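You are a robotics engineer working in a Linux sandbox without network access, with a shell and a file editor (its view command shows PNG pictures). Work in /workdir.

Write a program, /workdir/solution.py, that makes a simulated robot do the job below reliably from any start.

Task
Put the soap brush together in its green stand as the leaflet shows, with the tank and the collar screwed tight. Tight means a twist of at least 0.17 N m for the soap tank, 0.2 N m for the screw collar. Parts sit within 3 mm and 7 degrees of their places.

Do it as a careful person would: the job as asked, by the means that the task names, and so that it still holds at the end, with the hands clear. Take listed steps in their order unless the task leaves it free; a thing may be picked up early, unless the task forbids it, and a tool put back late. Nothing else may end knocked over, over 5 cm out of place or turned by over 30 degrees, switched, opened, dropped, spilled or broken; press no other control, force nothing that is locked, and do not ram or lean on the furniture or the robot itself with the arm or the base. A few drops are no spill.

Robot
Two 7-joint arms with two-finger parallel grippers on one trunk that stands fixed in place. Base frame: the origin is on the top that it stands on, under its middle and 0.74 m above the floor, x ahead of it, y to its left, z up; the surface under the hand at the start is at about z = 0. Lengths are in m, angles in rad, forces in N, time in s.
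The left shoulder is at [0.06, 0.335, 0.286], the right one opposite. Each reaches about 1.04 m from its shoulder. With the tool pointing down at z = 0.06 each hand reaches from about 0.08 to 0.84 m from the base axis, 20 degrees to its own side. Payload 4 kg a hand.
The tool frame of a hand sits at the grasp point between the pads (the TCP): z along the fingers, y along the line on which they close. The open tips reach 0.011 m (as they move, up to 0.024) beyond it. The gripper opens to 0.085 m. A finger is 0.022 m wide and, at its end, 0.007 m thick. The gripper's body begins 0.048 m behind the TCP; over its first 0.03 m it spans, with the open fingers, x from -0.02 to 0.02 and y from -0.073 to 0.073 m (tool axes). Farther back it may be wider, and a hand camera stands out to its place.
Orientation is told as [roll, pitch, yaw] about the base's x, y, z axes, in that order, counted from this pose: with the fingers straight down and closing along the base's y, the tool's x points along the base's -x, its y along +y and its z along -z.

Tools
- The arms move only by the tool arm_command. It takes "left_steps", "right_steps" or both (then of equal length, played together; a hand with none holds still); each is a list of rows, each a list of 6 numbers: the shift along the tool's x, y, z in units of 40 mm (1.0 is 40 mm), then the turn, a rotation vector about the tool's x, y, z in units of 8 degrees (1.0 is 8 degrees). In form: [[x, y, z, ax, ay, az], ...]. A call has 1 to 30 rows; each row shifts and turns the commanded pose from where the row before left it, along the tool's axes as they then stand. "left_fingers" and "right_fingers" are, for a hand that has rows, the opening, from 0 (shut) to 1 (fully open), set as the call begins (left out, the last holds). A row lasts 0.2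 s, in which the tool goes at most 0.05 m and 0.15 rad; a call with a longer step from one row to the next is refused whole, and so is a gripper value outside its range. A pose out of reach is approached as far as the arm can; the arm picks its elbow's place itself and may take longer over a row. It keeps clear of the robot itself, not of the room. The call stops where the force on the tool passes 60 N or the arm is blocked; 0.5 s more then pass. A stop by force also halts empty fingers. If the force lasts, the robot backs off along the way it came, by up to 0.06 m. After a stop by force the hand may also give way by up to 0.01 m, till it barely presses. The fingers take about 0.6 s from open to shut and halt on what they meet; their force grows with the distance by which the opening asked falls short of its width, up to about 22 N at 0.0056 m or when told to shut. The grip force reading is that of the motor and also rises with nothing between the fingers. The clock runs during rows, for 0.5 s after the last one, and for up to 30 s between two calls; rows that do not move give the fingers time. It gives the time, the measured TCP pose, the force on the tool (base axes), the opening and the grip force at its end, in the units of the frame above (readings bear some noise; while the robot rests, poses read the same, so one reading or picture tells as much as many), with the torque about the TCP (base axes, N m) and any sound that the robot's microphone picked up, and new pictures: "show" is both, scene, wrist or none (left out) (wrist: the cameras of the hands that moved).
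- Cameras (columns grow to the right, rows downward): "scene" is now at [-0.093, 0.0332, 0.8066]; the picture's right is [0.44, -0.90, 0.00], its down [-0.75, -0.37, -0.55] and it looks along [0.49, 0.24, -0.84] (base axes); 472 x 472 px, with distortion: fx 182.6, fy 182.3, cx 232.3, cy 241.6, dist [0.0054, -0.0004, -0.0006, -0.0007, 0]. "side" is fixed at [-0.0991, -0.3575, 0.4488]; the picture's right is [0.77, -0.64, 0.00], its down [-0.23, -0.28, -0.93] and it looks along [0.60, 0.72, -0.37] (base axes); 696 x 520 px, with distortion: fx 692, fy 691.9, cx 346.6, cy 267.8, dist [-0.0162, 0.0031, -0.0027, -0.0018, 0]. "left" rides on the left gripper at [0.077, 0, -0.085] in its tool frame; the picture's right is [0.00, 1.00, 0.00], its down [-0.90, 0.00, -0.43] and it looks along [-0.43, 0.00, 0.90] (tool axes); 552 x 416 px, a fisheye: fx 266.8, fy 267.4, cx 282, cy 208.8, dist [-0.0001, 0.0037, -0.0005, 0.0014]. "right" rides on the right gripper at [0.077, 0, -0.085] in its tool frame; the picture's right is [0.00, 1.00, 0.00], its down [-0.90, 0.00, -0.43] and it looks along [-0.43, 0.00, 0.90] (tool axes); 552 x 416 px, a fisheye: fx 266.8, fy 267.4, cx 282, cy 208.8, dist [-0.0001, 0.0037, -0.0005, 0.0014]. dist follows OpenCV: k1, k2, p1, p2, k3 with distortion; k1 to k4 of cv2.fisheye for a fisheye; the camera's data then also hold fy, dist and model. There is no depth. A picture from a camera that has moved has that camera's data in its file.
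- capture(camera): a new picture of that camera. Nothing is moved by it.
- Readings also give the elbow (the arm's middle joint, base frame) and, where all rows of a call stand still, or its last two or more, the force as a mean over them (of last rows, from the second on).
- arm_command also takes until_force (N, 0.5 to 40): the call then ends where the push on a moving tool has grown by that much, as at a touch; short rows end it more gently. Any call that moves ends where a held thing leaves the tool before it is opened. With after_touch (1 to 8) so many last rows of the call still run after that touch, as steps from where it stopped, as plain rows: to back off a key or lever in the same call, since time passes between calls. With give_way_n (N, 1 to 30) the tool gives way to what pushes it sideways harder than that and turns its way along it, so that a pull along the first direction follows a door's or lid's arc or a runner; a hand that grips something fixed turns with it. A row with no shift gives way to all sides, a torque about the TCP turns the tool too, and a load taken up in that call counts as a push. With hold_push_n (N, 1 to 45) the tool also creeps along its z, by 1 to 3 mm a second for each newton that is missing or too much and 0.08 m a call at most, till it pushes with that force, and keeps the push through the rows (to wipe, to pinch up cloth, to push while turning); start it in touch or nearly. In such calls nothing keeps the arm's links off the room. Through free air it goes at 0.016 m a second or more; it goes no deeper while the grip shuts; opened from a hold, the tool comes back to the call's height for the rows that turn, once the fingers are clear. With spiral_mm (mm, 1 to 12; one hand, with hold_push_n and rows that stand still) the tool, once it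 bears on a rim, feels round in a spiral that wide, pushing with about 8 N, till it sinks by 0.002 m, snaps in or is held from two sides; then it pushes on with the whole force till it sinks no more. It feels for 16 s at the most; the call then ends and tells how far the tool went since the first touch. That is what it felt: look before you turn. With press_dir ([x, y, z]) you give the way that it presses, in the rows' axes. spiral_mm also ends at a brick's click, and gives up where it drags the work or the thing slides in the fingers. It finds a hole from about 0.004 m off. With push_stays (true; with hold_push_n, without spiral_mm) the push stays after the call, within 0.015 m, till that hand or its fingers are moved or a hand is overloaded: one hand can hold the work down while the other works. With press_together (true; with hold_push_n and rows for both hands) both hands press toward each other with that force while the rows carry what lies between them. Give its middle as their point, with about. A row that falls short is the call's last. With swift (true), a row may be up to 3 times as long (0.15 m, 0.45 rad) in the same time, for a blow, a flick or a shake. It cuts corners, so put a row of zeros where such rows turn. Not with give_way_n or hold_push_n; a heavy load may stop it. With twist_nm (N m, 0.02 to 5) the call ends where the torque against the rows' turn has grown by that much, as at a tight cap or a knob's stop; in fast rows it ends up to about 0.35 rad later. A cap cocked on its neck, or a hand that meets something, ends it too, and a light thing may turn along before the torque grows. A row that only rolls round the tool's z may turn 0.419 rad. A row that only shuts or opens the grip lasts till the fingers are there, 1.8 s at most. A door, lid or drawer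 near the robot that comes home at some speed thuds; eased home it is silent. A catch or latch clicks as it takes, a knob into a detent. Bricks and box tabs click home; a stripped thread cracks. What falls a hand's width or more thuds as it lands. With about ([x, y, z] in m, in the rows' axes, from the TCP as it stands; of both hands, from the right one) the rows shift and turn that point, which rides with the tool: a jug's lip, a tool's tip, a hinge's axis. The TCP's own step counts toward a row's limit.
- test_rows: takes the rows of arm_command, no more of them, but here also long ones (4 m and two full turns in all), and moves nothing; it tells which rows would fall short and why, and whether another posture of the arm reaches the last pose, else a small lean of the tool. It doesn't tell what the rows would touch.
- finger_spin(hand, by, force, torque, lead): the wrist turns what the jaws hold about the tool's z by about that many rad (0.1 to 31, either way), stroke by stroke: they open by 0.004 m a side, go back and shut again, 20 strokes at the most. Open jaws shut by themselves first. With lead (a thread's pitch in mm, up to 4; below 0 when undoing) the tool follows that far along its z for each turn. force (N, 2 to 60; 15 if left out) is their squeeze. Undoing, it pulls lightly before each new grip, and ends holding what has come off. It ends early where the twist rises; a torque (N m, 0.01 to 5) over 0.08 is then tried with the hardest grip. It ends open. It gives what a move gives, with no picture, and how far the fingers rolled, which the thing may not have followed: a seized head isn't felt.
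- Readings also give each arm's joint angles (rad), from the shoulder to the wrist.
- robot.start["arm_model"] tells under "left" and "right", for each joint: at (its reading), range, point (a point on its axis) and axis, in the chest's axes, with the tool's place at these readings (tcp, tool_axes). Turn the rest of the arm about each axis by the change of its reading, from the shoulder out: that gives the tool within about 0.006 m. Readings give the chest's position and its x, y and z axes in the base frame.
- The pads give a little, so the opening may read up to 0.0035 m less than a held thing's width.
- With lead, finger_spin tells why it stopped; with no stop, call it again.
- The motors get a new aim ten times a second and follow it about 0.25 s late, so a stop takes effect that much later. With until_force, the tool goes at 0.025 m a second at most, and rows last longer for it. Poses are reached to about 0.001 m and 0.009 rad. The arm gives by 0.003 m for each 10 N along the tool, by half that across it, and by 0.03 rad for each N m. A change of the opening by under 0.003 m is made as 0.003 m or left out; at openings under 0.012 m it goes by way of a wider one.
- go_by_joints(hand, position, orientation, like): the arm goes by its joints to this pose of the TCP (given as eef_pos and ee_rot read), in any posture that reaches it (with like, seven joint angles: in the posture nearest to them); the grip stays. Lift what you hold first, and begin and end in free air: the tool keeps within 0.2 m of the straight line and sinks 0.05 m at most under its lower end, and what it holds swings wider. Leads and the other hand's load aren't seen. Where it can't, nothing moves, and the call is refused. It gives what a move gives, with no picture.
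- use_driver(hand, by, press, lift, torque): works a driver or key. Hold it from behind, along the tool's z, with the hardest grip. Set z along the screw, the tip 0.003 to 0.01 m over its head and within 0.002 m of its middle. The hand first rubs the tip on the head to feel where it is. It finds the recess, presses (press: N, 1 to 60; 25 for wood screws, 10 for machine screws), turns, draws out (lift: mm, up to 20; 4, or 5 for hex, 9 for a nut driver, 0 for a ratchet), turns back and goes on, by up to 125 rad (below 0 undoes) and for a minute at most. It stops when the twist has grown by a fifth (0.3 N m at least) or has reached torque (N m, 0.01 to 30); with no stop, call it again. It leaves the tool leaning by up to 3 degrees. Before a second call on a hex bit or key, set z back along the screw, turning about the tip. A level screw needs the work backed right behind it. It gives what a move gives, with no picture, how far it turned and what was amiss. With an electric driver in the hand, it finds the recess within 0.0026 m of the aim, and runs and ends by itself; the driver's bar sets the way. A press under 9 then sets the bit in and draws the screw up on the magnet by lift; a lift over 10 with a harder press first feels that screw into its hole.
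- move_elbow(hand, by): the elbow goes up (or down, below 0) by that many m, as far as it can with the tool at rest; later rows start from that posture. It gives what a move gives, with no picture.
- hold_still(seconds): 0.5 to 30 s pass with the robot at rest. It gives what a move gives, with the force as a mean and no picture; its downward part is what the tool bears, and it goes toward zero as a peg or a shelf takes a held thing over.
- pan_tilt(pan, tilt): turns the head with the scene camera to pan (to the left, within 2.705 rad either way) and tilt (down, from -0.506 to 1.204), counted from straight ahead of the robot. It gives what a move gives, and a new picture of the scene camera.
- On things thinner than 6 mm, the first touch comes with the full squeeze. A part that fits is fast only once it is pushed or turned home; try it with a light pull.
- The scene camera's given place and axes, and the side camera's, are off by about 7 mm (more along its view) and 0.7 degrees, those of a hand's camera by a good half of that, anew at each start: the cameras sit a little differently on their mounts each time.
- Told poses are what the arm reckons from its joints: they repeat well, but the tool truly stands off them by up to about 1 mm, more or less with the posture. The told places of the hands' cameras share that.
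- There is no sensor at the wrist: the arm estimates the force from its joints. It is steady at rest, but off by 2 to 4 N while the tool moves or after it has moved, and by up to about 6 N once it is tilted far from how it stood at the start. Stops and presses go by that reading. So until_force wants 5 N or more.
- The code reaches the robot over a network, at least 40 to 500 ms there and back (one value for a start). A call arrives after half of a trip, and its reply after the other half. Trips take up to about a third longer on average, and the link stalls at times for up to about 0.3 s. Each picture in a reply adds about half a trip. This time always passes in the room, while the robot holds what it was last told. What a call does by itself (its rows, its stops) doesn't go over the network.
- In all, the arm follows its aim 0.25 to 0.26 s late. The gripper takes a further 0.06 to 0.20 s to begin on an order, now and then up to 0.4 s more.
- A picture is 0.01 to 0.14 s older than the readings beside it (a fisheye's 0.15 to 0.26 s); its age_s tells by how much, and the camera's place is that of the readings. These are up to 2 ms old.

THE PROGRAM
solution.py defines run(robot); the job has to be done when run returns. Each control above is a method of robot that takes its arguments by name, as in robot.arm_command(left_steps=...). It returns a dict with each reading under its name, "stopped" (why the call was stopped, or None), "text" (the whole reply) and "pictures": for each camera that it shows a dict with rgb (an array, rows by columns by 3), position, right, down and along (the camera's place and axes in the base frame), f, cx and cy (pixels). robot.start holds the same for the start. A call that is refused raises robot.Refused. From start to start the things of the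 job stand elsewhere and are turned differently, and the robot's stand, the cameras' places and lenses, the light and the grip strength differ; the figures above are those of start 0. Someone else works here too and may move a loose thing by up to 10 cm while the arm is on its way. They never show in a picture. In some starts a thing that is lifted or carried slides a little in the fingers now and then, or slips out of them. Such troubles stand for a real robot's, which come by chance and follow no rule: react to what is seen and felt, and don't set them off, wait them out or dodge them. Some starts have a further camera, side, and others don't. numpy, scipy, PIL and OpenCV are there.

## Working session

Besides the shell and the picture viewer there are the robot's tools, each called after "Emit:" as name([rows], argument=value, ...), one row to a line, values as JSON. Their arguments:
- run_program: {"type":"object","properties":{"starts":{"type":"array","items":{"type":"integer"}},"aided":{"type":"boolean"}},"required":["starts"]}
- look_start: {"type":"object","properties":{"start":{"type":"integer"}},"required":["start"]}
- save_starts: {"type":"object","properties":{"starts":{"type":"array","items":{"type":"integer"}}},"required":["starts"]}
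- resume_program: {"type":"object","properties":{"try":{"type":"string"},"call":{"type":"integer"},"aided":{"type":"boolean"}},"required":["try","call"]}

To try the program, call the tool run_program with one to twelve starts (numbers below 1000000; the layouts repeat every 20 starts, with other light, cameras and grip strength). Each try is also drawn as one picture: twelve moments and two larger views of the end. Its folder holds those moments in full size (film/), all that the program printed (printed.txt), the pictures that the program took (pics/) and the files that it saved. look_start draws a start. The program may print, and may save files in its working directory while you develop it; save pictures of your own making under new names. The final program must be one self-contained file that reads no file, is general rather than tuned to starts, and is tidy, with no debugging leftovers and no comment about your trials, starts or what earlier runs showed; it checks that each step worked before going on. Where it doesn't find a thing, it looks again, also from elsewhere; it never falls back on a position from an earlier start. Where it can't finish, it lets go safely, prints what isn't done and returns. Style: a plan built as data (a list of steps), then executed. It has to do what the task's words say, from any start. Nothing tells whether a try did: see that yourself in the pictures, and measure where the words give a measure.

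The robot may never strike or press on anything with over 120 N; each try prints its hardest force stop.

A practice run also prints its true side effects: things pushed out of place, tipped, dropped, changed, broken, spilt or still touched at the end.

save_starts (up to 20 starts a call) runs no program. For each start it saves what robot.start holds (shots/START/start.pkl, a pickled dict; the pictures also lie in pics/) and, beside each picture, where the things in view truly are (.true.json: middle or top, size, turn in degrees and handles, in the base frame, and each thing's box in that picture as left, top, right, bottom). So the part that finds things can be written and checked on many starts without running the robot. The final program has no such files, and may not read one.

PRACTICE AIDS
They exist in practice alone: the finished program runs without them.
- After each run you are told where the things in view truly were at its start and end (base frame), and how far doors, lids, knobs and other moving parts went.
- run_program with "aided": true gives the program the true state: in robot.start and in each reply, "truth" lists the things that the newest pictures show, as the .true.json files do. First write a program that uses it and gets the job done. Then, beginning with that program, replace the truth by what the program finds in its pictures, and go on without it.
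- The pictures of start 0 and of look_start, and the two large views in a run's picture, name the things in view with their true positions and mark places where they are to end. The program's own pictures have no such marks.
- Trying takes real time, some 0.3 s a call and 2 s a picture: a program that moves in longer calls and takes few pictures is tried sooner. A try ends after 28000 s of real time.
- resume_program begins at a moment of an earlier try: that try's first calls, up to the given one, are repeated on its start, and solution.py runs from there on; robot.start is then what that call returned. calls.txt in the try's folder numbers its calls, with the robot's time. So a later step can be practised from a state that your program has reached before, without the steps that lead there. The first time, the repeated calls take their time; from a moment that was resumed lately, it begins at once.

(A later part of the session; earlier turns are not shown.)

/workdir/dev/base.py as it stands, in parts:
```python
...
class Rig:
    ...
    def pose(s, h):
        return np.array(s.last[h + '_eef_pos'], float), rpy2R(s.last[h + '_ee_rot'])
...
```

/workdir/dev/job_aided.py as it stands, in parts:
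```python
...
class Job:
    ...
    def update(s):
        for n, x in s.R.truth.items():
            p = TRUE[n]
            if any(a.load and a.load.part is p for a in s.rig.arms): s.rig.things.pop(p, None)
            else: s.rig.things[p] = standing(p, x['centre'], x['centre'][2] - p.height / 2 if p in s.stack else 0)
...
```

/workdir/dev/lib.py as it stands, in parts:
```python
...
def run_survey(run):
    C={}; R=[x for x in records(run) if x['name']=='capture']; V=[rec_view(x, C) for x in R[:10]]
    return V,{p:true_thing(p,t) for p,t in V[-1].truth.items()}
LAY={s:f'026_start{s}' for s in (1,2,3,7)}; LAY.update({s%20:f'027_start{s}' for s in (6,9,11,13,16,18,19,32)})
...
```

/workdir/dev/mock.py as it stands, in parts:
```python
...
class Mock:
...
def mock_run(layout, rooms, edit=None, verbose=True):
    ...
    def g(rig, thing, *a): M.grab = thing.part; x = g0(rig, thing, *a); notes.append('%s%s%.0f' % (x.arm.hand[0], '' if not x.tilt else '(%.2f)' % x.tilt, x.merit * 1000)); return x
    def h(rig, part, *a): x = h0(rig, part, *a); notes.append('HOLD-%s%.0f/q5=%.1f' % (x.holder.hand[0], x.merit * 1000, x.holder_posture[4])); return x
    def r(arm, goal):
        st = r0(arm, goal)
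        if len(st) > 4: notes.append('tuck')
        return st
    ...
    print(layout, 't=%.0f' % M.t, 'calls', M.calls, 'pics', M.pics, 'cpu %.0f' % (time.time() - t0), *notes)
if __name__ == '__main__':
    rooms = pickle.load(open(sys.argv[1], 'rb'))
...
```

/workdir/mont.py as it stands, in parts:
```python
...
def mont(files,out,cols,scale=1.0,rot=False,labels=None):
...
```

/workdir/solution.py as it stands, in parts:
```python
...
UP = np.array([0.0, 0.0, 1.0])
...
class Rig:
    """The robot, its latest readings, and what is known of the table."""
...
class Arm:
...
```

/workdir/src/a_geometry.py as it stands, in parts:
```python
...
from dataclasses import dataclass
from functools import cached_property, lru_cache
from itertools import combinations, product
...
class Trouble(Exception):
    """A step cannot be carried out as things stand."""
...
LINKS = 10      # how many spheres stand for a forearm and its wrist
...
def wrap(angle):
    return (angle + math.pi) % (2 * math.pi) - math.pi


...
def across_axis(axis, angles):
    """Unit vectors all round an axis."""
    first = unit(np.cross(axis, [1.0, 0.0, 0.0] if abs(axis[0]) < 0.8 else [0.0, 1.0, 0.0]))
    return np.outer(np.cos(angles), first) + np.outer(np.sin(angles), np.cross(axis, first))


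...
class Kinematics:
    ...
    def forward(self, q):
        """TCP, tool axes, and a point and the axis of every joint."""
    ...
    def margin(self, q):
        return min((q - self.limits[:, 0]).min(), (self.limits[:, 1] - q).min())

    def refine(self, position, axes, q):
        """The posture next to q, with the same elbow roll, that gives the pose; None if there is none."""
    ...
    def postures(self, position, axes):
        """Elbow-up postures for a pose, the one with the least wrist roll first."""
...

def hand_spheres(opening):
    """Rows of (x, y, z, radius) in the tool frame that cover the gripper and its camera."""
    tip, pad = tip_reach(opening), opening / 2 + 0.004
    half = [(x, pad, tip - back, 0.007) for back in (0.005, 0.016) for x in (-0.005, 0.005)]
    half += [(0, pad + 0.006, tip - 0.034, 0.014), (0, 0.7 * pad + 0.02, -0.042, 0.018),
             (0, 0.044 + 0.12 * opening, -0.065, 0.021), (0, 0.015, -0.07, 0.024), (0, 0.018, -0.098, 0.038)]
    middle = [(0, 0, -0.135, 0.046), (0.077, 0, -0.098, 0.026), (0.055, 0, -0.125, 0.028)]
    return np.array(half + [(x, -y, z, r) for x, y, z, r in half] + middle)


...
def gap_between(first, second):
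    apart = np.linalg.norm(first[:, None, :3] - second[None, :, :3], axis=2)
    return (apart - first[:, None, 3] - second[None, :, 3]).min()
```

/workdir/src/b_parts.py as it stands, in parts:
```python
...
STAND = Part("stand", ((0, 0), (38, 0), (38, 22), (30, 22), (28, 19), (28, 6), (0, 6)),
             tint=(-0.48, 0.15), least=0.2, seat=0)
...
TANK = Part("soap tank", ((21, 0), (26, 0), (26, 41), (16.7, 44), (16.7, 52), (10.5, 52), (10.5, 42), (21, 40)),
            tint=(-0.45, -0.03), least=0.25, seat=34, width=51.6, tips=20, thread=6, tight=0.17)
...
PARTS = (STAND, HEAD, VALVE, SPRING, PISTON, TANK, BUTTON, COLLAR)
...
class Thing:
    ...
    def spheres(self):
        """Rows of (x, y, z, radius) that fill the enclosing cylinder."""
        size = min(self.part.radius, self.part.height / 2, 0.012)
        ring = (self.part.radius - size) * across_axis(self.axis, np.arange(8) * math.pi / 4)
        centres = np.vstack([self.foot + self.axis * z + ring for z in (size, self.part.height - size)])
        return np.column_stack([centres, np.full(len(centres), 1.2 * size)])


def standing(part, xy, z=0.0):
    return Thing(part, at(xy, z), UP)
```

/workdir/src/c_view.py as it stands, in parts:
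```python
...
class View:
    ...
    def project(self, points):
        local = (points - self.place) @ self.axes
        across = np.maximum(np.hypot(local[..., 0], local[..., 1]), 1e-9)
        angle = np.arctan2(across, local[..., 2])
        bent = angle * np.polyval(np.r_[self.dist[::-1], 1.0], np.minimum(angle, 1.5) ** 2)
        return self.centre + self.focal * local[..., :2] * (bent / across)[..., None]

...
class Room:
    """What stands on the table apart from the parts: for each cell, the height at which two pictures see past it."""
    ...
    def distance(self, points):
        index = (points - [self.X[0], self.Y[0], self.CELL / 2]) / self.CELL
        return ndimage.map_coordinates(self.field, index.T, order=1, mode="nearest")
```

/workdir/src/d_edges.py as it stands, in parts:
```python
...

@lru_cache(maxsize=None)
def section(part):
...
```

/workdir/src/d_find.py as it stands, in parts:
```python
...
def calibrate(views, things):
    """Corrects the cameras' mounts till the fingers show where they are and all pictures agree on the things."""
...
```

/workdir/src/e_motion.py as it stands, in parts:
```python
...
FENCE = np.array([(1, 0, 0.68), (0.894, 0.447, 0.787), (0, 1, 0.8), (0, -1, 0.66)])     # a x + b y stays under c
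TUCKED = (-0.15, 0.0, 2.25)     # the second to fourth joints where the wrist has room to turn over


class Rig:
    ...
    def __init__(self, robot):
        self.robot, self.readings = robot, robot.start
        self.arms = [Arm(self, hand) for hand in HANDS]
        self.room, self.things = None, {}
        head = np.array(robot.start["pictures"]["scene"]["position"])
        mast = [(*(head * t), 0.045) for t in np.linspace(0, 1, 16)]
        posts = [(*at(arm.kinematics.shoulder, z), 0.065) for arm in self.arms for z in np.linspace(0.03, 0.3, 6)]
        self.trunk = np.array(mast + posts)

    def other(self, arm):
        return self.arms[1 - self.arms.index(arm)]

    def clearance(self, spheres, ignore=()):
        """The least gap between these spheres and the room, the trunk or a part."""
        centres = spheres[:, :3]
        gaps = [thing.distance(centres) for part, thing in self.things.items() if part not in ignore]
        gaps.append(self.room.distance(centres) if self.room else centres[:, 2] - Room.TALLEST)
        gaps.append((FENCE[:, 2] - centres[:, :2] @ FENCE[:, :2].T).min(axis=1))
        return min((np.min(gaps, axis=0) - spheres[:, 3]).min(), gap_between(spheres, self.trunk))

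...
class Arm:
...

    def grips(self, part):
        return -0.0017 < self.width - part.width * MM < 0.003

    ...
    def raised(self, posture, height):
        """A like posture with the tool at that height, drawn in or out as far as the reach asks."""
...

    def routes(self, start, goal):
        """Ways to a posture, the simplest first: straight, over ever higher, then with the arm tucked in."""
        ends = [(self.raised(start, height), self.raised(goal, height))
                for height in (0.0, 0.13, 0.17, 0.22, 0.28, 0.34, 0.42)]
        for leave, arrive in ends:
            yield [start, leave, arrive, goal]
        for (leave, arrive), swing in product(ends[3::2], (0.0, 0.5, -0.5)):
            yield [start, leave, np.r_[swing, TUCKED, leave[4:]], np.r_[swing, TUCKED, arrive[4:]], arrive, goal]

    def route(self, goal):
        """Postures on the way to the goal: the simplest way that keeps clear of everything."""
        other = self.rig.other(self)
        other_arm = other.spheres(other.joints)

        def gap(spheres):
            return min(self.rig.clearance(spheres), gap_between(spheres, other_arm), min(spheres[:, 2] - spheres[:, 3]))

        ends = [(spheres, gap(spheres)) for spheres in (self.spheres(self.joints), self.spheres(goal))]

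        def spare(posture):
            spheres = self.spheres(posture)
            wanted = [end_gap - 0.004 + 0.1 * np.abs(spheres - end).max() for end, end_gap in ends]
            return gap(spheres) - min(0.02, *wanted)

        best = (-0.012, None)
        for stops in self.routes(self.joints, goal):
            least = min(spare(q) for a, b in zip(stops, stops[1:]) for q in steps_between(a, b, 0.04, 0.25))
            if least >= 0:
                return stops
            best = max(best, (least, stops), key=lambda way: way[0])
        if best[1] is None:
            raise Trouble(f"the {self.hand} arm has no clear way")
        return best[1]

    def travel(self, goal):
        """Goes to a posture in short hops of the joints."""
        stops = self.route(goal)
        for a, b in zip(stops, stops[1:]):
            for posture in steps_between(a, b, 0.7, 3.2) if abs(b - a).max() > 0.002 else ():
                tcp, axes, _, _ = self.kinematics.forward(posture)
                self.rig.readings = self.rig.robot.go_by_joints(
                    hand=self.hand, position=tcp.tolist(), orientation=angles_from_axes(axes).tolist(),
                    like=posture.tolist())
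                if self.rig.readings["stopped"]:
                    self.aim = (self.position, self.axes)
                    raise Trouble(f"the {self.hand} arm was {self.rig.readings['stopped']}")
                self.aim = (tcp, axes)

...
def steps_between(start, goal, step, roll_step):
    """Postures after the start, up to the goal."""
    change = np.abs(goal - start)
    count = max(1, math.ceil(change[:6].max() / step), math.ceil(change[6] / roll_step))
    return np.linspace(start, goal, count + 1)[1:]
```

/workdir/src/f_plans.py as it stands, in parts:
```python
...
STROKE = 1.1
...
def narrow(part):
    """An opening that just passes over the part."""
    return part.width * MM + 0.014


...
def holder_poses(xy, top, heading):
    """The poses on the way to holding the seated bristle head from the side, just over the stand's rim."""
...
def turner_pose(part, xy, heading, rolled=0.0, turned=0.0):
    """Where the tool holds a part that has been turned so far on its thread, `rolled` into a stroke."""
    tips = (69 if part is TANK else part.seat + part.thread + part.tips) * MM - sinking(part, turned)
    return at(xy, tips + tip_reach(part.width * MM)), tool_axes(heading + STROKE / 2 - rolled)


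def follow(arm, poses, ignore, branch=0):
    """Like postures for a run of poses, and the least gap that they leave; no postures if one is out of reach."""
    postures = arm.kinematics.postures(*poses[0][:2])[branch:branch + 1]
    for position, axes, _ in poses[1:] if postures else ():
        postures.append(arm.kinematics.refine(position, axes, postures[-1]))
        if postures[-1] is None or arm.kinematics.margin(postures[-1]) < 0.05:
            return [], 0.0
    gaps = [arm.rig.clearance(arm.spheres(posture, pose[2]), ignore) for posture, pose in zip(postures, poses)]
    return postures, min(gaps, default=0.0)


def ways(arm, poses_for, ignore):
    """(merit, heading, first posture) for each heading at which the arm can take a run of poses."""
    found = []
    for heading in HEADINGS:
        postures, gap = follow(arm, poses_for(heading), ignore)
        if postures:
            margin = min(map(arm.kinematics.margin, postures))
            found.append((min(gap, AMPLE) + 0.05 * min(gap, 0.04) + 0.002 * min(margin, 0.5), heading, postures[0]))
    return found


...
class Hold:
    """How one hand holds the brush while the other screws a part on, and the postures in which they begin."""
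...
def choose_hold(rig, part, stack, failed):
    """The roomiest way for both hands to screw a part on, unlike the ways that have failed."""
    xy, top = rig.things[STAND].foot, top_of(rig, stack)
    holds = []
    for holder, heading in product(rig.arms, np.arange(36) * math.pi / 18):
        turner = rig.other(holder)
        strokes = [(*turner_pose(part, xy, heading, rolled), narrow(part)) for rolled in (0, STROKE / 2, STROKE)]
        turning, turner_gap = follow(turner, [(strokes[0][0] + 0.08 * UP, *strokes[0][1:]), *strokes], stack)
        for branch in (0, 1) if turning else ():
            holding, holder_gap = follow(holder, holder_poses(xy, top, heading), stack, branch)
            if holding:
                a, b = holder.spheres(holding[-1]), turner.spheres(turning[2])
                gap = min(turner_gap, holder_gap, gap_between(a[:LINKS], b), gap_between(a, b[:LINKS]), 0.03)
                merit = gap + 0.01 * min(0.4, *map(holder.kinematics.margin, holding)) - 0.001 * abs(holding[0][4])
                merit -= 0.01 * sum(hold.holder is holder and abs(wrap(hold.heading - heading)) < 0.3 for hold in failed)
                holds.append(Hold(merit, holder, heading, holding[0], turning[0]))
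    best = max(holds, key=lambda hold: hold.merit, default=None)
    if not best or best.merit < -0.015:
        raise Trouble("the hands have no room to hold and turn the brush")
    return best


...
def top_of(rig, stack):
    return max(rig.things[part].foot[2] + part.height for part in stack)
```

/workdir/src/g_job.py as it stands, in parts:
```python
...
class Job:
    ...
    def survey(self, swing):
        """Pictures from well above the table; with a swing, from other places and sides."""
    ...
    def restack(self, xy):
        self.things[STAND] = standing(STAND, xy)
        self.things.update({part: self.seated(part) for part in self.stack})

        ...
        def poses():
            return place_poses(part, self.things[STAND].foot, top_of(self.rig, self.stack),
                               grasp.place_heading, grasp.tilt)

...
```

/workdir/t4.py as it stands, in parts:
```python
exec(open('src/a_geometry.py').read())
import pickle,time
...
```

View /workdir/m.png

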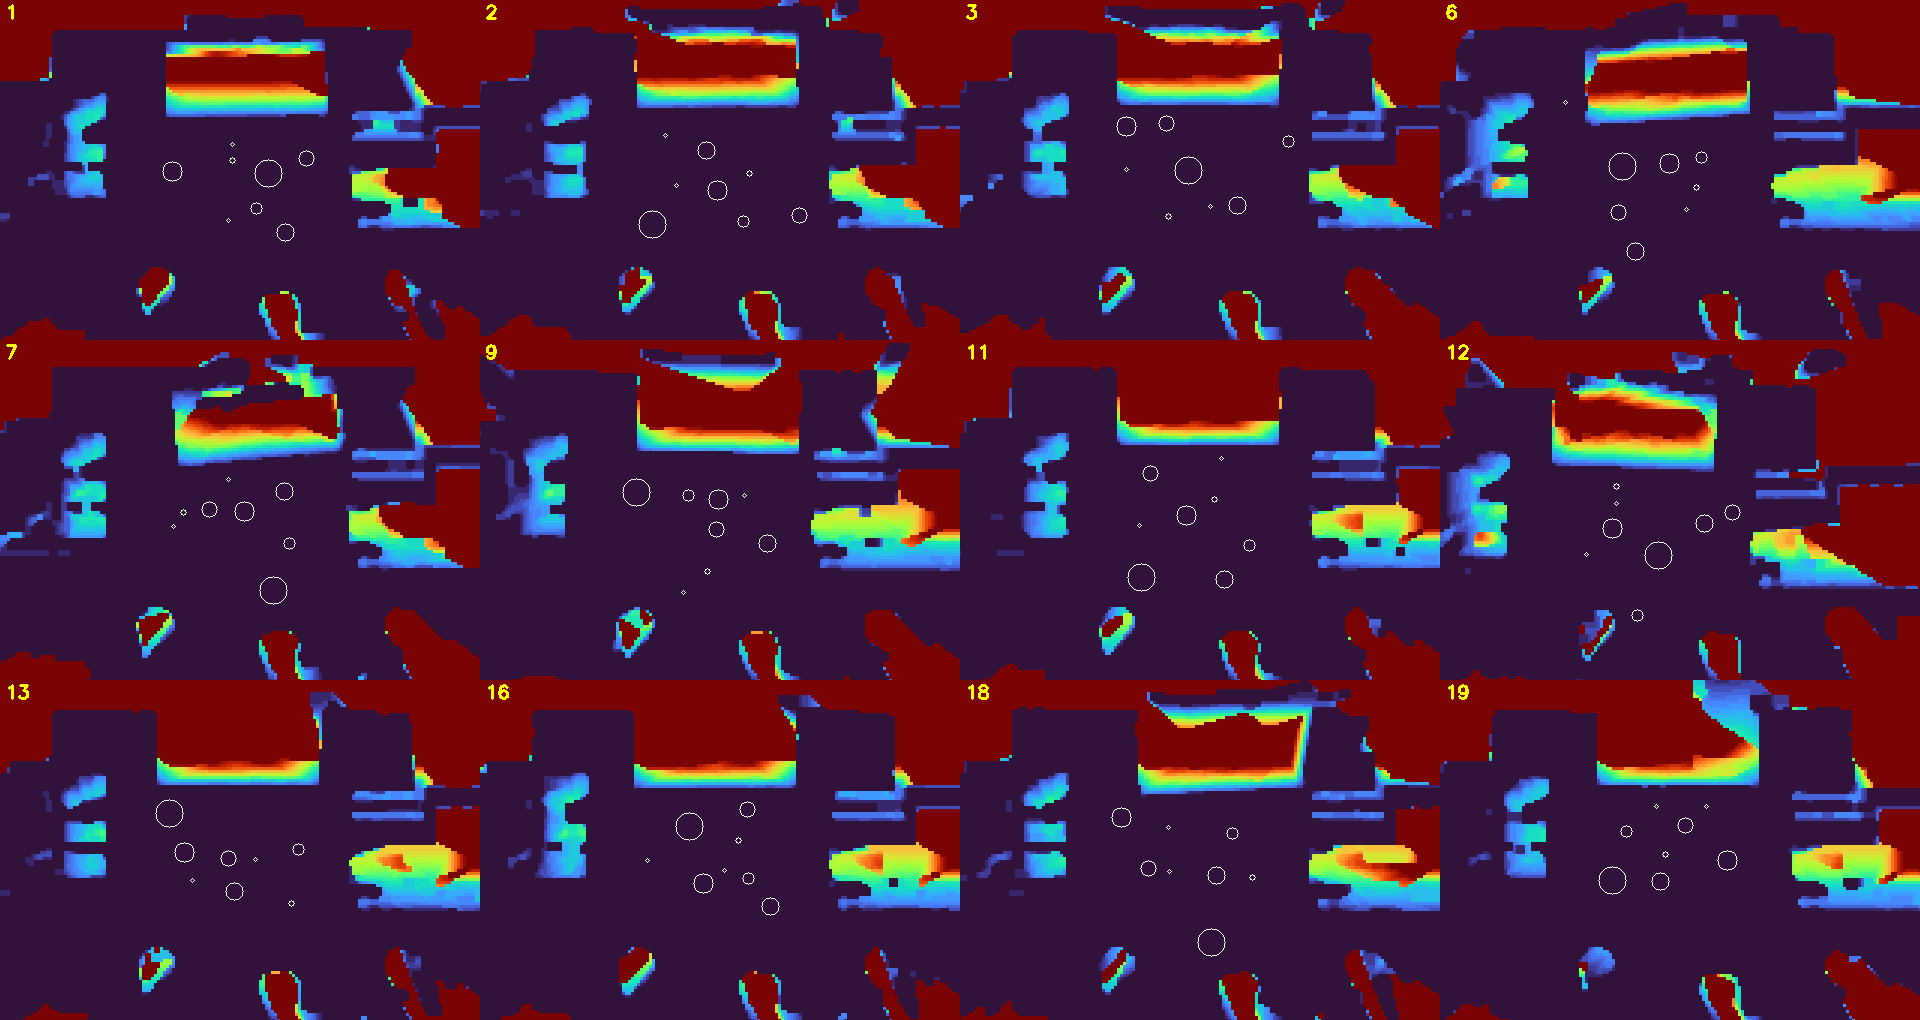

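```bash
cd /workdir && export OMP_NUM_THREADS=1 OPENBLAS_NUM_THREADS=1; python dev/mock.py dev/rooms.pkl 0 1 2 3 4 5 6 7 8 9 > /tmp/a.txt & python dev/mock.py dev/rooms.pkl 10 11 12 13 14 15 16 17 18 19 > /tmp/b.txt; wait; cat /tmp/a.txt /tmp/b.txt | grep -v "^The brush" | uniq -c | cut -c6-220
```

```text
 1 0 t=604 calls 237 pics 44 cpu 3 r(0.20)11 l15 l(0.20)12 l17 l17 HOLD-r33/q5=-1.0 l15 l17 HOLD-r34/q5=0.1
 1 1 t=557 calls 221 pics 44 cpu 3 l17 l16 l17 l18 l18 HOLD-l26/q5=0.8 l16 l17 HOLD-l32/q5=0.8
 7 Setback: the left arm has no clear way.
 1 Not done: screw the soap tank, fit the pump button, fit the screw collar, screw the screw collar.
 1 2 t=213 calls 84 pics 30 cpu 6 r15 r18 r17 r18 r18 HOLD-l8/q5=-2.8 HOLD-l3/q5=2.9 HOLD-l-1/q5=-3.0 HOLD-l-2/q5=-2.8 HOLD-l-2/q5=3.0 HOLD-l-7/q5=2.9 HOLD-l-11/q5=-3.0
 1 3 t=567 calls 226 pics 44 cpu 3 l17 l17 l17 r16 r18 HOLD-r30/q5=-0.6 r18 r17 HOLD-r30/q5=-0.6
 3 Setback: the left arm has no clear way.
 4 Setback: the hands have no room to hold and turn the brush.
 1 Not done: screw the soap tank, fit the pump button, fit the screw collar, screw the screw collar.
 1 4 t=233 calls 91 pics 30 cpu 5 l17 r16 r17 r17 r18 HOLD-l11/q5=-2.5 HOLD-l1/q5=-2.5 HOLD-l-9/q5=-2.5
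 1 Setback: the left arm has no clear way.
 1 Setback: the right arm has no clear way.
 1 Setback: the left arm has no clear way.
 1 Setback: the right arm has no clear way.
 1 5 t=688 calls 259 pics 46 cpu 8 l17 r16 r18 r(-0.20)11 r17 HOLD-l25/q5=2.4 HOLD-l23/q5=-0.3 HOLD-l15/q5=2.4 HOLD-l13/q5=-0.3 HOLD-l9/q5=0.5 l16 l17 HOLD-l25/q5=2.4
 1 6 t=568 calls 225 pics 44 cpu 3 l17 l(-0.20)12 l17 l18 r15 HOLD-r34/q5=-0.1 r18 r18 HOLD-r34/q5=-0.1
 1 7 t=595 calls 230 pics 44 cpu 4 l17 l16 l16 l16 l18 HOLD-l10/q5=2.4 l17 l17 HOLD-l10/q5=2.4
 7 Setback: the left arm has no clear way.
 1 Not done: screw the soap tank, fit the pump button, fit the screw collar, screw the screw collar.
 1 8 t=225 calls 86 pics 30 cpu 7 r(0.35)8 r18 r(0.20)13 r(0.35)11 r18 HOLD-l28/q5=2.7 HOLD-l18/q5=2.7 HOLD-l12/q5=2.8 HOLD-l8/q5=2.7 HOLD-l2/q5=2.8 HOLD-l-2/q5=2.7 HOLD-l-5/q5=2.9
 1 9 t=596 calls 234 pics 44 cpu 3 l17 l18 r(0.20)12 r(0.20)14 l16 HOLD-r34/q5=-0.4 l16 l17 HOLD-r34/q5=-0.1
 1 Setback: the right arm has no clear way.
 3 Setback: the left arm has no clear way.
 3 Setback: the hands have no room to hold and turn the brush.
 1 Not done: screw the soap tank, fit the pump button, fit the screw collar, screw the screw collar.
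 1 10 t=279 calls 101 pics 31 cpu 6 l16 l17 l16 l17 l17 HOLD-r-10/q5=2.4 HOLD-l-11/q5=2.6 HOLD-l-11/q5=2.4 HOLD-r-11/q5=-0.5
 2 Setback: the left arm has no clear way.
 5 Setback: the hands have no room to hold and turn the brush.
 1 Not done: screw the soap tank, fit the pump button, fit the screw collar, screw the screw collar.
 1 11 t=222 calls 84 pics 30 cpu 3 r14 r17 r16 r17 r17 HOLD-l-5/q5=2.9 HOLD-l-15/q5=2.9
 2 Setback: the left arm has no clear way.
 5 Setback: the hands have no room to hold and turn the brush.
 1 Not done: screw the soap tank, fit the pump button, fit the screw collar, screw the screw collar.
 1 12 t=240 calls 90 pics 30 cpu 5 r16 r18 r17 r16 r18 HOLD-l-0/q5=-2.6 HOLD-l-10/q5=-2.6
 1 13 t=580 calls 228 pics 44 cpu 3 l17 l(0.20)13 l17 l18 l17 HOLD-r33/q5=-0.3 l16 l18 HOLD-r33/q5=-0.3
 1 Setback: the left arm has no clear way.
 6 Setback: the hands have no room to hold and turn the brush.
 1 Not done: screw the soap tank, fit the pump button, fit the screw collar, screw the screw collar.
 1 14 t=220 calls 81 pics 30 cpu 3 r15 r16 r16 r18 r17 HOLD-l-13/q5=2.7
 1 Setback: the left arm has no clear way.
 1 Setback: the right arm has no clear way.
 1 Setback: the left arm has no clear way.
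 1 15 t=588 calls 230 pics 44 cpu 7 r16 r17 r(-0.20)12 r18 r17 HOLD-l30/q5=1.3 HOLD-r29/q5=-2.3 HOLD-l20/q5=1.3 HOLD-r20/q5=0.7 r18 r18 HOLD-r32/q5=-2.4
 1 16 t=550 calls 219 pics 44 cpu 3 l17 l17 l17 l18 l18 HOLD-r33/q5=-0.9 r18 r17 HOLD-r33/q5=-0.9
 3 Setback: the right arm has no clear way.
 1 Setback: the left arm has no clear way.
 4 Setback: the right arm has no clear way.
 1 Setback: the left arm has no clear way.
 1 17 t=617 calls 242 pics 44 cpu 10 r14 r17 r17 r17 r17 HOLD-r18/q5=0.6 HOLD-r8/q5=0.6 HOLD-r6/q5=1.3 HOLD-l0/q5=1.6 HOLD-r-1/q5=-0.1 r17 r16 HOLD-r20/q5=0.6 HOLD-r10/q5=0.6 HOLD-r6/q5=1.3 HOLD-r0/q5=0.6 HOLD-l0/q5
 1 Setback: the right arm has no clear way.
 1 Setback: the left arm has no clear way.
 1 18 t=591 calls 235 pics 44 cpu 6 l16 l16 l17 l17 l17 HOLD-r8/q5=2.1 HOLD-l6/q5=2.9 HOLD-r-0/q5=-0.7 r17 r18 HOLD-r8/q5=2.1
 7 Setback: the left arm has no clear way.
 1 Not done: screw the soap tank, fit the pump button, fit the screw collar, screw the screw collar.
 1 19 t=230 calls 87 pics 30 cpu 6 r16 r16 r18 r17 r18 HOLD-l29/q5=2.3 HOLD-l23/q5=2.9 HOLD-l19/q5=2.3 HOLD-l13/q5=-2.9 HOLD-l13/q5=2.9 HOLD-l9/q5=2.3 HOLD-l3/q5=-2.9
```

```bash
cd /workdir && cat > dev/p18.py <<'E'
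exec(open('/workdir/dev/mock.py').read().split("if __name__")[0])
rooms=pickle.load(open('dev/rooms.pkl','rb'))
def setup(l,part=TANK):
    M=Mock(l); job=Job(M); heights,field,feet=rooms[l]; rig=job.rig
    rig.room=Room.__new__(Room); rig.room.field=field.astype(np.float32)
    job.things.update({p:standing(p,f) for p,f in zip(PARTS,feet)})
    for p in PARTS[1:PARTS.index(part)+1]: job.done.add(('fit',p))
    job.restack(feet[0]); return M,job,rig
def rolled(K,pose,q,rolls):
    out={0:q}
    for sg in (1,-1):
        p=q
        for r in rolls:
            for t in (0.5,1):
                if p is not None: p=p.copy(); p[2]+=sg*0.15; p=K.refine(*pose,p)
            if p is None: break
            out[sg*r]=p
    return out
if __name__=='__main__':
  for l in map(int,sys.argv[1:]):
    M,job,rig=setup(l); xy=job.things[STAND].foot; top=top_of(rig,job.stack); res=[]
    for holder,heading in product(rig.arms,np.arange(36)*math.pi/18):
        turner=rig.other(holder); tp=turner_pose(TANK,xy,heading,STROKE/2); hp=holder_poses(xy,top,heading)[-1][:2]
        Ts=[(r,q) for q0 in turner.kinematics.postures(*tp)[:1] for r,q in rolled(turner.kinematics,tp,q0,(0.3,0.6)).items() if turner.kinematics.margin(q)>0.1 and abs(q[6])<2.45]
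        Hs=[(r,q) for q0 in holder.kinematics.postures(*hp) for r,q in rolled(holder.kinematics,hp,q0,(0.3,0.6,0.9,1.2)).items() if holder.kinematics.margin(q)>0.1]
        Ts=[(r,q,B,rig.clearance(B,job.stack)) for r,q in Ts for B in [turner.spheres(q,0.066)]]
        for r,q in Hs:
            A=holder.spheres(q,0.085); a=rig.clearance(A,job.stack)
            for r2,q2,B,b in Ts:
                c=min(gap_between(A[:10],B),gap_between(A,B[:10]))
                res.append((min(a,b,c),holder.hand,round(heading,2),r,r2,a,b,c,q.round(1).tolist(),round(q2[6],1)))
    print(l,xy.round(2))
    for f in (lambda x:x[3]==0 and x[4]==0,lambda x:abs(x[3])<0.7 and abs(x[4])<0.4,lambda x:True):
        x=max(filter(f,res),key=lambda x:min(x[0],0.03)-0.004*abs(x[3])-0.004*abs(x[4])-0.001*abs(x[8][4]),default=None)
        if x: print('   ',*x[1:5],np.round(np.array(x[5:8])*1000),*x[8:])
E
export OMP_NUM_THREADS=1 OPENBLAS_NUM_THREADS=1; python dev/p18.py 2 4 7 8 10 > /tmp/a.txt & python dev/p18.py 11 12 14 18 19 > /tmp/b.txt; wait; cat /tmp/a.txt /tmp/b.txt; python - <<'E'
exec(open('/workdir/dev/mock.py').read().split("if __name__")[0])
K=Mock(0).K['left']; print(K.upper,K.fore,K.hand,K.shoulder)
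E
```

```text
2 [0.22 0.29 0.  ]
    left 2.09 0 0 [65. 32. 40.] [0.8, 1.1, 0.0, 1.9, -2.9, -1.3, 0.0] 0.8
    left 2.09 0 0 [65. 32. 40.] [0.8, 1.1, 0.0, 1.9, -2.9, -1.3, 0.0] 0.8
    left 2.09 0 0 [65. 32. 40.] [0.8, 1.1, 0.0, 1.9, -2.9, -1.3, 0.0] 0.8
4 [0.27 0.12 0.  ]
    left 0.87 0 0 [12. 71. 21.] [1.5, 1.1, 0.0, 1.8, -2.4, -1.3, 0.1] -0.3
    left 1.22 0.3 0 [36. 65. 41.] [1.5, 1.2, 0.3, 1.6, 0.3, 1.4, -2.7] 0.1
    left 1.22 0.3 0 [36. 65. 41.] [1.5, 1.2, 0.3, 1.6, 0.3, 1.4, -2.7] 0.1
7 [0.15 0.02 0.  ]
    left 2.62 0 0 [19. 24. 30.] [0.9, 1.2, 0.0, 1.3, -0.4, 1.7, 2.9] 1.3
    right 4.01 -0.6 0 [50. 35. 55.] [0.9, 1.4, -0.6, 1.0, 0.1, 1.9, 2.6] 1.0
    right 4.01 -0.6 0 [50. 35. 55.] [0.9, 1.4, -0.6, 1.0, 0.1, 1.9, 2.6] 1.0
8 [0.16 0.21 0.  ]
    left 3.49 0 0 [39. 31. 55.] [0.1, 1.1, 0.0, 2.0, 2.7, -1.2, 0.0] 2.1
    left 3.49 0 0 [39. 31. 55.] [0.1, 1.1, 0.0, 2.0, 2.7, -1.2, 0.0] 2.1
    left 3.49 0 0 [39. 31. 55.] [0.1, 1.1, 0.0, 2.0, 2.7, -1.2, 0.0] 2.1
10 [0.13 0.03 0.  ]
    left 2.62 0 0 [22. 15. 46.] [0.9, 1.2, 0.0, 1.4, -0.4, 1.7, 2.9] 1.2
    left 2.62 0 0 [22. 15. 46.] [0.9, 1.2, 0.0, 1.4, -0.4, 1.7, 2.9] 1.2
    left 2.62 0 0 [22. 15. 46.] [0.9, 1.2, 0.0, 1.4, -0.4, 1.7, 2.9] 1.2
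11 [0.19 0.26 0.  ]
    left 3.49 0 0 [39. 23. 55.] [-0.1, 1.1, 0.0, 2.0, 2.9, -1.3, -0.0] 2.1
    left 3.49 0 0 [39. 23. 55.] [-0.1, 1.1, 0.0, 2.0, 2.9, -1.3, -0.0] 2.1
    left 3.49 0 0 [39. 23. 55.] [-0.1, 1.1, 0.0, 2.0, 2.9, -1.3, -0.0] 2.1
12 [0.24 0.16 0.  ]
    left 1.05 0 0 [ 11. 115.  -2.] [1.5, 1.1, 0.0, 1.9, -2.5, -1.3, 0.1] -0.2
    left 1.22 0.3 0 [ 24. 119.  37.] [1.6, 1.1, 0.3, 1.8, -2.8, -1.3, 0.3] 0.0
    left 4.01 0 -0.6 [ 32. 114.  55.] [-0.2, 1.1, 0.0, 2.0, 2.4, -1.2, 0.0] 2.4
14 [0.22 0.18 0.  ]
    left 3.67 0 0 [-4. 77. 55.] [0.0, 1.1, 0.0, 1.9, 2.6, -1.3, -0.1] 2.4
    left 1.22 -0.6 0.3 [33. 62. 31.] [1.0, 1.3, -0.6, 1.9, -2.4, -1.6, -0.4] 0.2
    left 1.22 -0.9 0 [33. 62. 55.] [0.9, 1.4, -0.9, 1.9, -2.3, -1.9, -0.6] -0.0
18 [0.12 0.08 0.  ]
    right 2.79 0 0 [56. 34. 55.] [0.7, 1.1, 0.0, 1.8, -1.0, 1.3, 2.9] 2.2
    right 2.79 0 0 [56. 34. 55.] [0.7, 1.1, 0.0, 1.8, -1.0, 1.3, 2.9] 2.2
    right 2.79 0 0 [56. 34. 55.] [0.7, 1.1, 0.0, 1.8, -1.0, 1.3, 2.9] 2.2
19 [0.28 0.29 0.  ]
    left 5.06 0 0 [52. 99. 55.] [-1.1, 1.2, 0.0, 2.4, -1.0, 0.9, -2.8] -2.4
    left 5.06 0 0 [52. 99. 55.] [-1.1, 1.2, 0.0, 2.4, -1.0, 0.9, -2.8] -2.4
    left 5.06 0 0 [52. 99. 55.] [-1.1, 1.2, 0.0, 2.4, -1.0, 0.9, -2.8] -2.4
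0.4207787368563834 0.3143889719952053 0.3094999993237284 [0.05981498 0.33540091 0.2858    ]
```

```bash
cd /workdir && python - <<'E'
def sub(f,a,b):
    s=open(f).read(); assert a in s,(f,a); open(f,'w').write(s.replace(a,b))
s=open('src/e_motion.py').read()
old=s[s.index("    def routes(self"):s.index("    def travel(self")]
new='''    def routes(self, start, goal):
        """Ways to a posture, the simplest first: straight, over ever higher, then by ever wider detours."""
        ends = [(self.raised(start, height), self.raised(goal, height))
                for height in (0.0, 0.13, 0.17, 0.22, 0.28, 0.34, 0.42)]
        for leave, arrive in ends:
            yield [start, leave, arrive, goal]
        dice, (low, high) = self.rig.dice, self.kinematics.limits.T
        for spread in np.linspace(0.2, 1.0, 4000):
            leave, arrive = (ends[dice.integers(len(ends))][k] for k in (0, 1))
            shares = np.sort(dice.random((dice.integers(1, 3), 1)), axis=0)
            detours = leave + shares * (arrive - leave) + spread * DETOUR * dice.normal(size=(len(shares), 7))
            detours[:, 1] = np.maximum(detours[:, 1] - 0.5 * spread, -0.3)
            yield [start, leave, *np.clip(detours, low + 0.1, high - 0.1), arrive, goal]

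    def route(self, goal):
        """Postures on the way to the goal: the simplest way that keeps clear of everything."""
        other = self.rig.other(self)
        other_arm = np.vstack([other.spheres(other.joints), other.upper_arm(other.joints)])

        def gap(posture, spheres):
            return min(self.rig.clearance(spheres), gap_between(spheres, other_arm),
                       gap_between(spheres[LINKS:], self.upper_arm(posture)), min(spheres[:, 2] - spheres[:, 3]))

        ends = [(self.spheres(q), gap(q, self.spheres(q))) for q in (self.joints, goal)]

        @cache
        def clear(posture):
            spheres = self.spheres(np.array(posture))
            wanted = [end_gap - 0.005 + 0.1 * max(np.abs(spheres - end).max() - 0.03, 0) for end, end_gap in ends]
            return gap(np.array(posture), spheres) >= min(0.02, *wanted)

        for stops in self.routes(self.joints, goal):
            if all(clear(tuple(q)) for step in (4, 0.32, 0.04) for a, b in zip(stops, stops[1:])
                   for q in steps_between(a, b, step, 6 * step)):
                return stops
        raise Trouble(f"the {self.hand} arm has no clear way")

'''
s=s.replace(old,new)
s=s.replace('''TUCKED = (-0.15, 0.0, 2.25)     # the second to fourth joints where the wrist has room to turn over
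''','''DETOUR = np.array([0.5, 0.3, 0.2, 0.4, 0.5, 0.5, 0.3])     # how far a detour strays, by joint
''')
s=s.replace("        self.room, self.things = None, {}\n","        self.room, self.things, self.dice = None, {}, np.random.default_rng(0)\n")
s=s.replace('''    def grips(self''','''    def upper_arm(self, posture):
        joints = self.kinematics.forward(posture)[2]
        return np.column_stack([np.linspace(joints[1], joints[3], 8), np.full(8, 0.062)])

    def grips(self''')
open('src/e_motion.py','w').write(s)
sub('src/a_geometry.py',"import cached_property, lru_cache","import cache, cached_property")
sub('src/d_edges.py',"@lru_cache(maxsize=None)","@cache")
sub('src/a_geometry.py','''

def hand_spheres(''','''
    def swings(self, position, axes):
        """The elbow-up postures for a pose, and those with the elbow swung to either side."""
        for upright in self.postures(position, axes):
            yield upright
            for swing in (0.3, -0.3):
                posture = upright
                for _ in range(3):
                    posture = self.refine(position, axes, posture + swing * np.eye(7)[2])
                    if posture is None or self.margin(posture) < 0.05:
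                        break
                    yield posture


def hand_spheres(''')
s=open('src/f_plans.py').read()
old=s[s.index("def follow("):s.index("def ways(")]
new='''def follow(arm, poses, ignore, first=None):
    """Like postures for a run of poses, and the least gap that they leave; no postures if one is out of reach."""
    postures = arm.kinematics.postures(*poses[0][:2])[:1] if first is None else [first]
    for position, axes, _ in poses[1:] if postures else ():
        postures.append(arm.kinematics.refine(position, axes, postures[-1]))
        if postures[-1] is None or arm.kinematics.margin(postures[-1]) < 0.05:
            return [], 0.0
    gaps = [arm.rig.clearance(arm.spheres(posture, pose[2]), ignore) for posture, pose in zip(postures, poses)]
    return postures, min(gaps, default=0.0)


'''
s=s.replace(old,new)
old=s[s.index("        for branch in (0, 1) if turning"):s.index("    best = max(holds")]
new='''        poses = holder_poses(xy, top, heading)
        for first in holder.kinematics.swings(*poses[0][:2]) if turning else ():
            holding, holder_gap = follow(holder, poses, stack, first)
            if holding:
                a, b = holder.spheres(holding[-1]), turner.spheres(turning[2])
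                gap = min(turner_gap, holder_gap, gap_between(a[:LINKS], b), gap_between(a, b[:LINKS]), 0.03)
                merit = gap + 0.03 * min(0.3, *map(holder.kinematics.margin, holding))
                merit -= 0.005 * abs(first[2]) + 0.001 * abs(first[4])
                merit -= 0.01 * sum(hold.holder is holder and abs(wrap(hold.heading - heading)) < 0.3 for hold in failed)
                holds.append(Hold(merit, holder, heading, first, turning[0]))
'''
s=s.replace(old,new)
open('src/f_plans.py','w').write(s)
sub('dev/mock.py',"'HOLD-%s%.0f/q5=%.1f' % (x.holder.hand[0], x.merit * 1000, x.holder_posture[4])","'HOLD-%s%.0f/q3=%.1f,q5=%.1f' % (x.holder.hand[0], x.merit * 1000, x.holder_posture[2], x.holder_posture[4])")
sub('dev/mock.py',"notes.append('tuck')","notes.append('via%d' % (len(st) - 4))")
E
export OMP_NUM_THREADS=1 OPENBLAS_NUM_THREADS=1; python dev/mock.py dev/rooms.pkl 0 1 2 3 4 5 6 7 8 9 > /tmp/a.txt & python dev/mock.py dev/rooms.pkl 10 11 12 13 14 15 16 17 18 19 > /tmp/b.txt; wait; cat /tmp/a.txt /tmp/b.txt | grep -v "^The brush" | uniq -c | cut -c6-220
```

```text
 1 0 t=605 calls 237 pics 44 cpu 3 via1 r(0.20)11 l15 l(0.20)12 l17 l17 HOLD-r38/q3=0.0,q5=-1.0 l15 l17 HOLD-r39/q3=0.0,q5=0.1
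 1 1 t=554 calls 219 pics 44 cpu 3 via1 l17 l16 l17 l18 l18 HOLD-l32/q3=0.0,q5=0.8 l16 l17 HOLD-l38/q3=0.0,q5=0.8
 1 2 t=629 calls 246 pics 44 cpu 6 via1 r15 r18 r17 r18 r18 HOLD-l33/q3=-0.6,q5=-2.5 via2 r15 via2 r17 HOLD-l33/q3=-0.6,q5=-2.5 via2 via1 via2
 1 3 t=553 calls 223 pics 44 cpu 3 via1 l17 l17 l17 r16 r18 HOLD-l37/q3=0.3,q5=0.6 l18 l16 HOLD-l37/q3=0.3,q5=0.6
 1 4 t=598 calls 233 pics 44 cpu 3 via1 l17 r16 via1 r17 r17 r18 HOLD-l37/q3=0.3,q5=0.4 l17 l16 HOLD-l37/q3=0.3,q5=0.4
 1 5 t=595 calls 230 pics 44 cpu 5 via1 l17 r16 r18 r(-0.20)11 r17 HOLD-l34/q3=-0.3,q5=-0.1 via2 via1 l17 l17 HOLD-l33/q3=-0.3,q5=-0.2 via2 via2
 1 6 t=569 calls 225 pics 44 cpu 4 via1 l17 l(-0.20)12 l17 l18 r15 HOLD-r39/q3=0.0,q5=-0.1 r18 r18 HOLD-r39/q3=0.0,q5=-0.1
 1 7 t=614 calls 237 pics 44 cpu 5 via1 l17 l16 l16 l16 l18 HOLD-l15/q3=0.0,q5=2.4 l17 l17 HOLD-l15/q3=0.0,q5=2.4 via1
 1 8 t=649 calls 247 pics 44 cpu 9 via1 r(0.35)8 r18 r(0.20)13 r(0.35)11 r18 HOLD-l34/q3=0.0,q5=2.7 via2 via1 via2 r15 via2 r17 HOLD-l35/q3=0.0,q5=2.7 via1 via1 via2
 1 9 t=596 calls 234 pics 44 cpu 3 via1 l17 l18 r(0.20)12 r(0.20)14 l16 HOLD-r39/q3=0.0,q5=-0.4 l16 l17 HOLD-r39/q3=0.0,q5=-0.1
 1 10 t=561 calls 217 pics 44 cpu 4 via1 l16 l17 l16 l17 l17 HOLD-l-5/q3=-0.3,q5=-0.4 l17 l17 HOLD-l-5/q3=-0.3,q5=-0.4
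 1 11 t=620 calls 240 pics 44 cpu 6 via1 r14 r17 r16 r17 r17 HOLD-l10/q3=-0.6,q5=-2.6 via2 r14 via2 r17 HOLD-l11/q3=-0.6,q5=-2.6 via2 via2
 1 12 t=639 calls 247 pics 44 cpu 7 via1 r16 r18 r17 r16 r18 HOLD-l25/q3=-0.9,q5=-2.4 via2 r(-0.20)11 via2 r17 HOLD-l22/q3=0.3,q5=0.4
 1 13 t=581 calls 228 pics 44 cpu 3 via1 l17 l(0.20)13 l17 l18 l17 HOLD-r38/q3=0.0,q5=-0.3 l16 l18 HOLD-r38/q3=0.0,q5=-0.3
 1 14 t=639 calls 246 pics 44 cpu 8 via1 r15 r16 r16 r18 r17 HOLD-l27/q3=-0.9,q5=-2.5 via2 r16 via2 r17 HOLD-l30/q3=-0.6,q5=-2.6 via2 via2
 1 15 t=585 calls 229 pics 44 cpu 4 via1 r16 r17 r(-0.20)12 r18 r17 HOLD-r36/q3=0.3,q5=0.5 r18 r18 HOLD-r37/q3=0.3,q5=0.5 via2
 1 16 t=563 calls 224 pics 44 cpu 3 via1 l17 l17 l17 l18 l18 HOLD-r38/q3=0.0,q5=-0.5 r18 r17 HOLD-r38/q3=0.0,q5=-0.5
 1 17 t=594 calls 232 pics 44 cpu 4 via1 r14 r17 r17 r17 r17 HOLD-r23/q3=0.0,q5=0.6 via2 r17 r16 HOLD-r25/q3=0.0,q5=0.6 via2 via2
 1 18 t=565 calls 224 pics 44 cpu 9 via1 l16 l16 l17 l17 l17 HOLD-l14/q3=-0.3,q5=-0.2 via1 via2 l17 l17 HOLD-l14/q3=-0.3,q5=-0.2 via1 via1
 1 19 t=617 calls 241 pics 44 cpu 7 via1 r16 r16 r18 r17 r18 HOLD-l35/q3=-0.3,q5=-2.7 via1 via2 via1 l17 via2 l17 HOLD-r39/q3=0.0,q5=0.0
```

```bash
cd /workdir && cat > /tmp/t.py <<'E'
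exec(open('/workdir/dev/p18.py').read().split("if __name__=='__main__':\n  for")[0])
M=Mock(1); job=Job(M); Arm.look=lambda a:None
r0=Arm.route
def r(arm,goal):
    st=r0(arm,goal); other=arm.rig.other(arm)
    if len(st)>4:
        print(arm.hand,arm.position.round(2),arm.kinematics.forward(goal)[0].round(2))
        for q in steps_between(st[0],st[-1],0.1,0.5):
            S=arm.spheres(q); print(np.round([arm.kinematics.forward(q)[0][2],arm.rig.clearance(S),gap_between(S,other.spheres(other.joints)),gap_between(S[10:],arm.upper_arm(q)),gap_between(S,arm.rig.trunk),(FENCE[:,2]-S[:,:2]@FENCE[:,:2].T-S[:,3:]).min()],3))
    return st
Arm.route=r; job.survey(0.0)
for l in (7,10,11,18):
    M,job,rig=setup(l); h=choose_hold(rig,TANK,job.stack,[]); holder=h.holder; turner=rig.other(holder); xy=job.things[STAND].foot
    print(l,xy.round(3),holder.hand,round(h.heading,2))
    st=[(*turner_pose(TANK,xy,h.heading,r),narrow(TANK)) for r in (0,STROKE/2,STROKE)]
    for arm,poses,first in ((holder,holder_poses(xy,top_of(rig,job.stack),h.heading),h.holder_posture),(turner,[(st[0][0]+0.08*UP,*st[0][1:]),*st],None)):
        Q,g=follow(arm,poses,job.stack,first)
        for q,p in zip(Q,poses):
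            S=arm.spheres(q,p[2]); d=rig.room.distance(S[:,:3])-S[:,3]; print('  ',arm.hand,'room %.3f (%d) trunk %.3f all %.3f margin %.2f'%(d.min(),d.argmin(),gap_between(S,rig.trunk),rig.clearance(S,job.stack),arm.kinematics.margin(q)))
E
python /tmp/t.py
```

```text
left [0.55 0.36 0.35] [0.55 0.1  0.35]
[0.35  0.017 0.57  0.253 0.281 0.017]
[0.351 0.011 0.557 0.251 0.282 0.011]
[0.351 0.009 0.542 0.249 0.282 0.009]
[0.351 0.011 0.526 0.246 0.282 0.011]
[0.35  0.017 0.509 0.244 0.283 0.017]
[0.35  0.027 0.487 0.242 0.283 0.027]
7 [0.151 0.018 0.   ] left 3.49
   left room 0.074 (6) trunk 0.128 all 0.074 margin 0.60
   left room 0.049 (6) trunk 0.120 all 0.049 margin 0.66
   left room 0.035 (6) trunk 0.117 all 0.030 margin 0.69
   left room 0.054 (6) trunk 0.097 all 0.036 margin 0.65
   right room 0.037 (29) trunk 0.073 all 0.037 margin 0.33
   right room 0.037 (29) trunk 0.063 all 0.037 margin 0.33
   right room 0.009 (29) trunk 0.032 all 0.009 margin 0.43
   right room 0.008 (29) trunk 0.032 all 0.008 margin 0.43
10 [0.13 0.03 0.  ] left 2.97
   left room 0.069 (6) trunk 0.104 all 0.069 margin 0.40
   left room 0.058 (6) trunk 0.096 all 0.058 margin 0.36
   left room 0.051 (6) trunk 0.093 all 0.040 margin 0.34
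   left room 0.066 (20) trunk 0.073 all 0.045 margin 0.33
   right room -0.012 (29) trunk 0.018 all -0.012 margin 0.56
   right room -0.012 (29) trunk 0.011 all -0.012 margin 0.45
   right room -0.009 (29) trunk 0.017 all -0.009 margin 0.45
   right room 0.030 (30) trunk 0.049 all 0.030 margin 0.45
11 [0.186 0.262 0.   ] left 1.4
   left room 0.029 (6) trunk 0.040 all 0.029 margin 0.43
   left room 0.029 (6) trunk 0.040 all 0.029 margin 0.49
   left room 0.029 (6) trunk 0.041 all 0.029 margin 0.53
   left room 0.030 (6) trunk 0.031 all 0.030 margin 0.47
   right room 0.048 (29) trunk 0.009 all 0.009 margin 0.78
   right room 0.047 (25) trunk 0.007 all 0.007 margin 0.97
   right room 0.029 (25) trunk 0.015 all 0.015 margin 0.97
   right room 0.036 (25) trunk 0.011 all 0.011 margin 0.97
18 [0.119 0.077 0.   ] left 2.44
   left room 0.058 (20) trunk 0.073 all 0.058 margin 0.28
   left room 0.019 (6) trunk 0.064 all 0.019 margin 0.27
   left room 0.008 (6) trunk 0.060 all 0.008 margin 0.26
   left room 0.016 (6) trunk 0.050 all 0.016 margin 0.26
   right room 0.018 (29) trunk 0.039 all 0.018 margin 0.70
   right room 0.018 (29) trunk 0.037 all 0.018 margin 0.60
   right room 0.029 (25) trunk 0.045 all 0.029 margin 0.60
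   right room 0.020 (25) trunk 0.040 all 0.020 margin 0.60
```

```bash
cd /workdir && cat > /tmp/t.py <<'E'
exec(open('/workdir/dev/p18.py').read().split("if __name__=='__main__':\n  for")[0])
V,T=run_survey(LAY[7]); calibrate(V,[]); M=Mock(7); rig=Rig(M); ims=[]
print(M.start['pictures']['scene']['position'])
for k in (2,0,3,9):
    v=V[k]; im=v.rgb[...,::-1].copy(); im=cv2.resize(im,None,fx=1.6,fy=1.6)
    for *c,r in rig.trunk:
        if c[2]<0.45:
            ring=across_axis(UP,np.arange(24)*math.pi/12)*r+c
            for p in v.project(ring)*1.6:
                if np.abs(p).max()<2000: cv2.circle(im,tuple(map(int,p)),1,(0,255,255),-1)
    ims.append(im)
mont(ims,'/workdir/m.png',2)
E
python /tmp/t.py
```

```text
[-0.0971  0.0188  0.7978]
```

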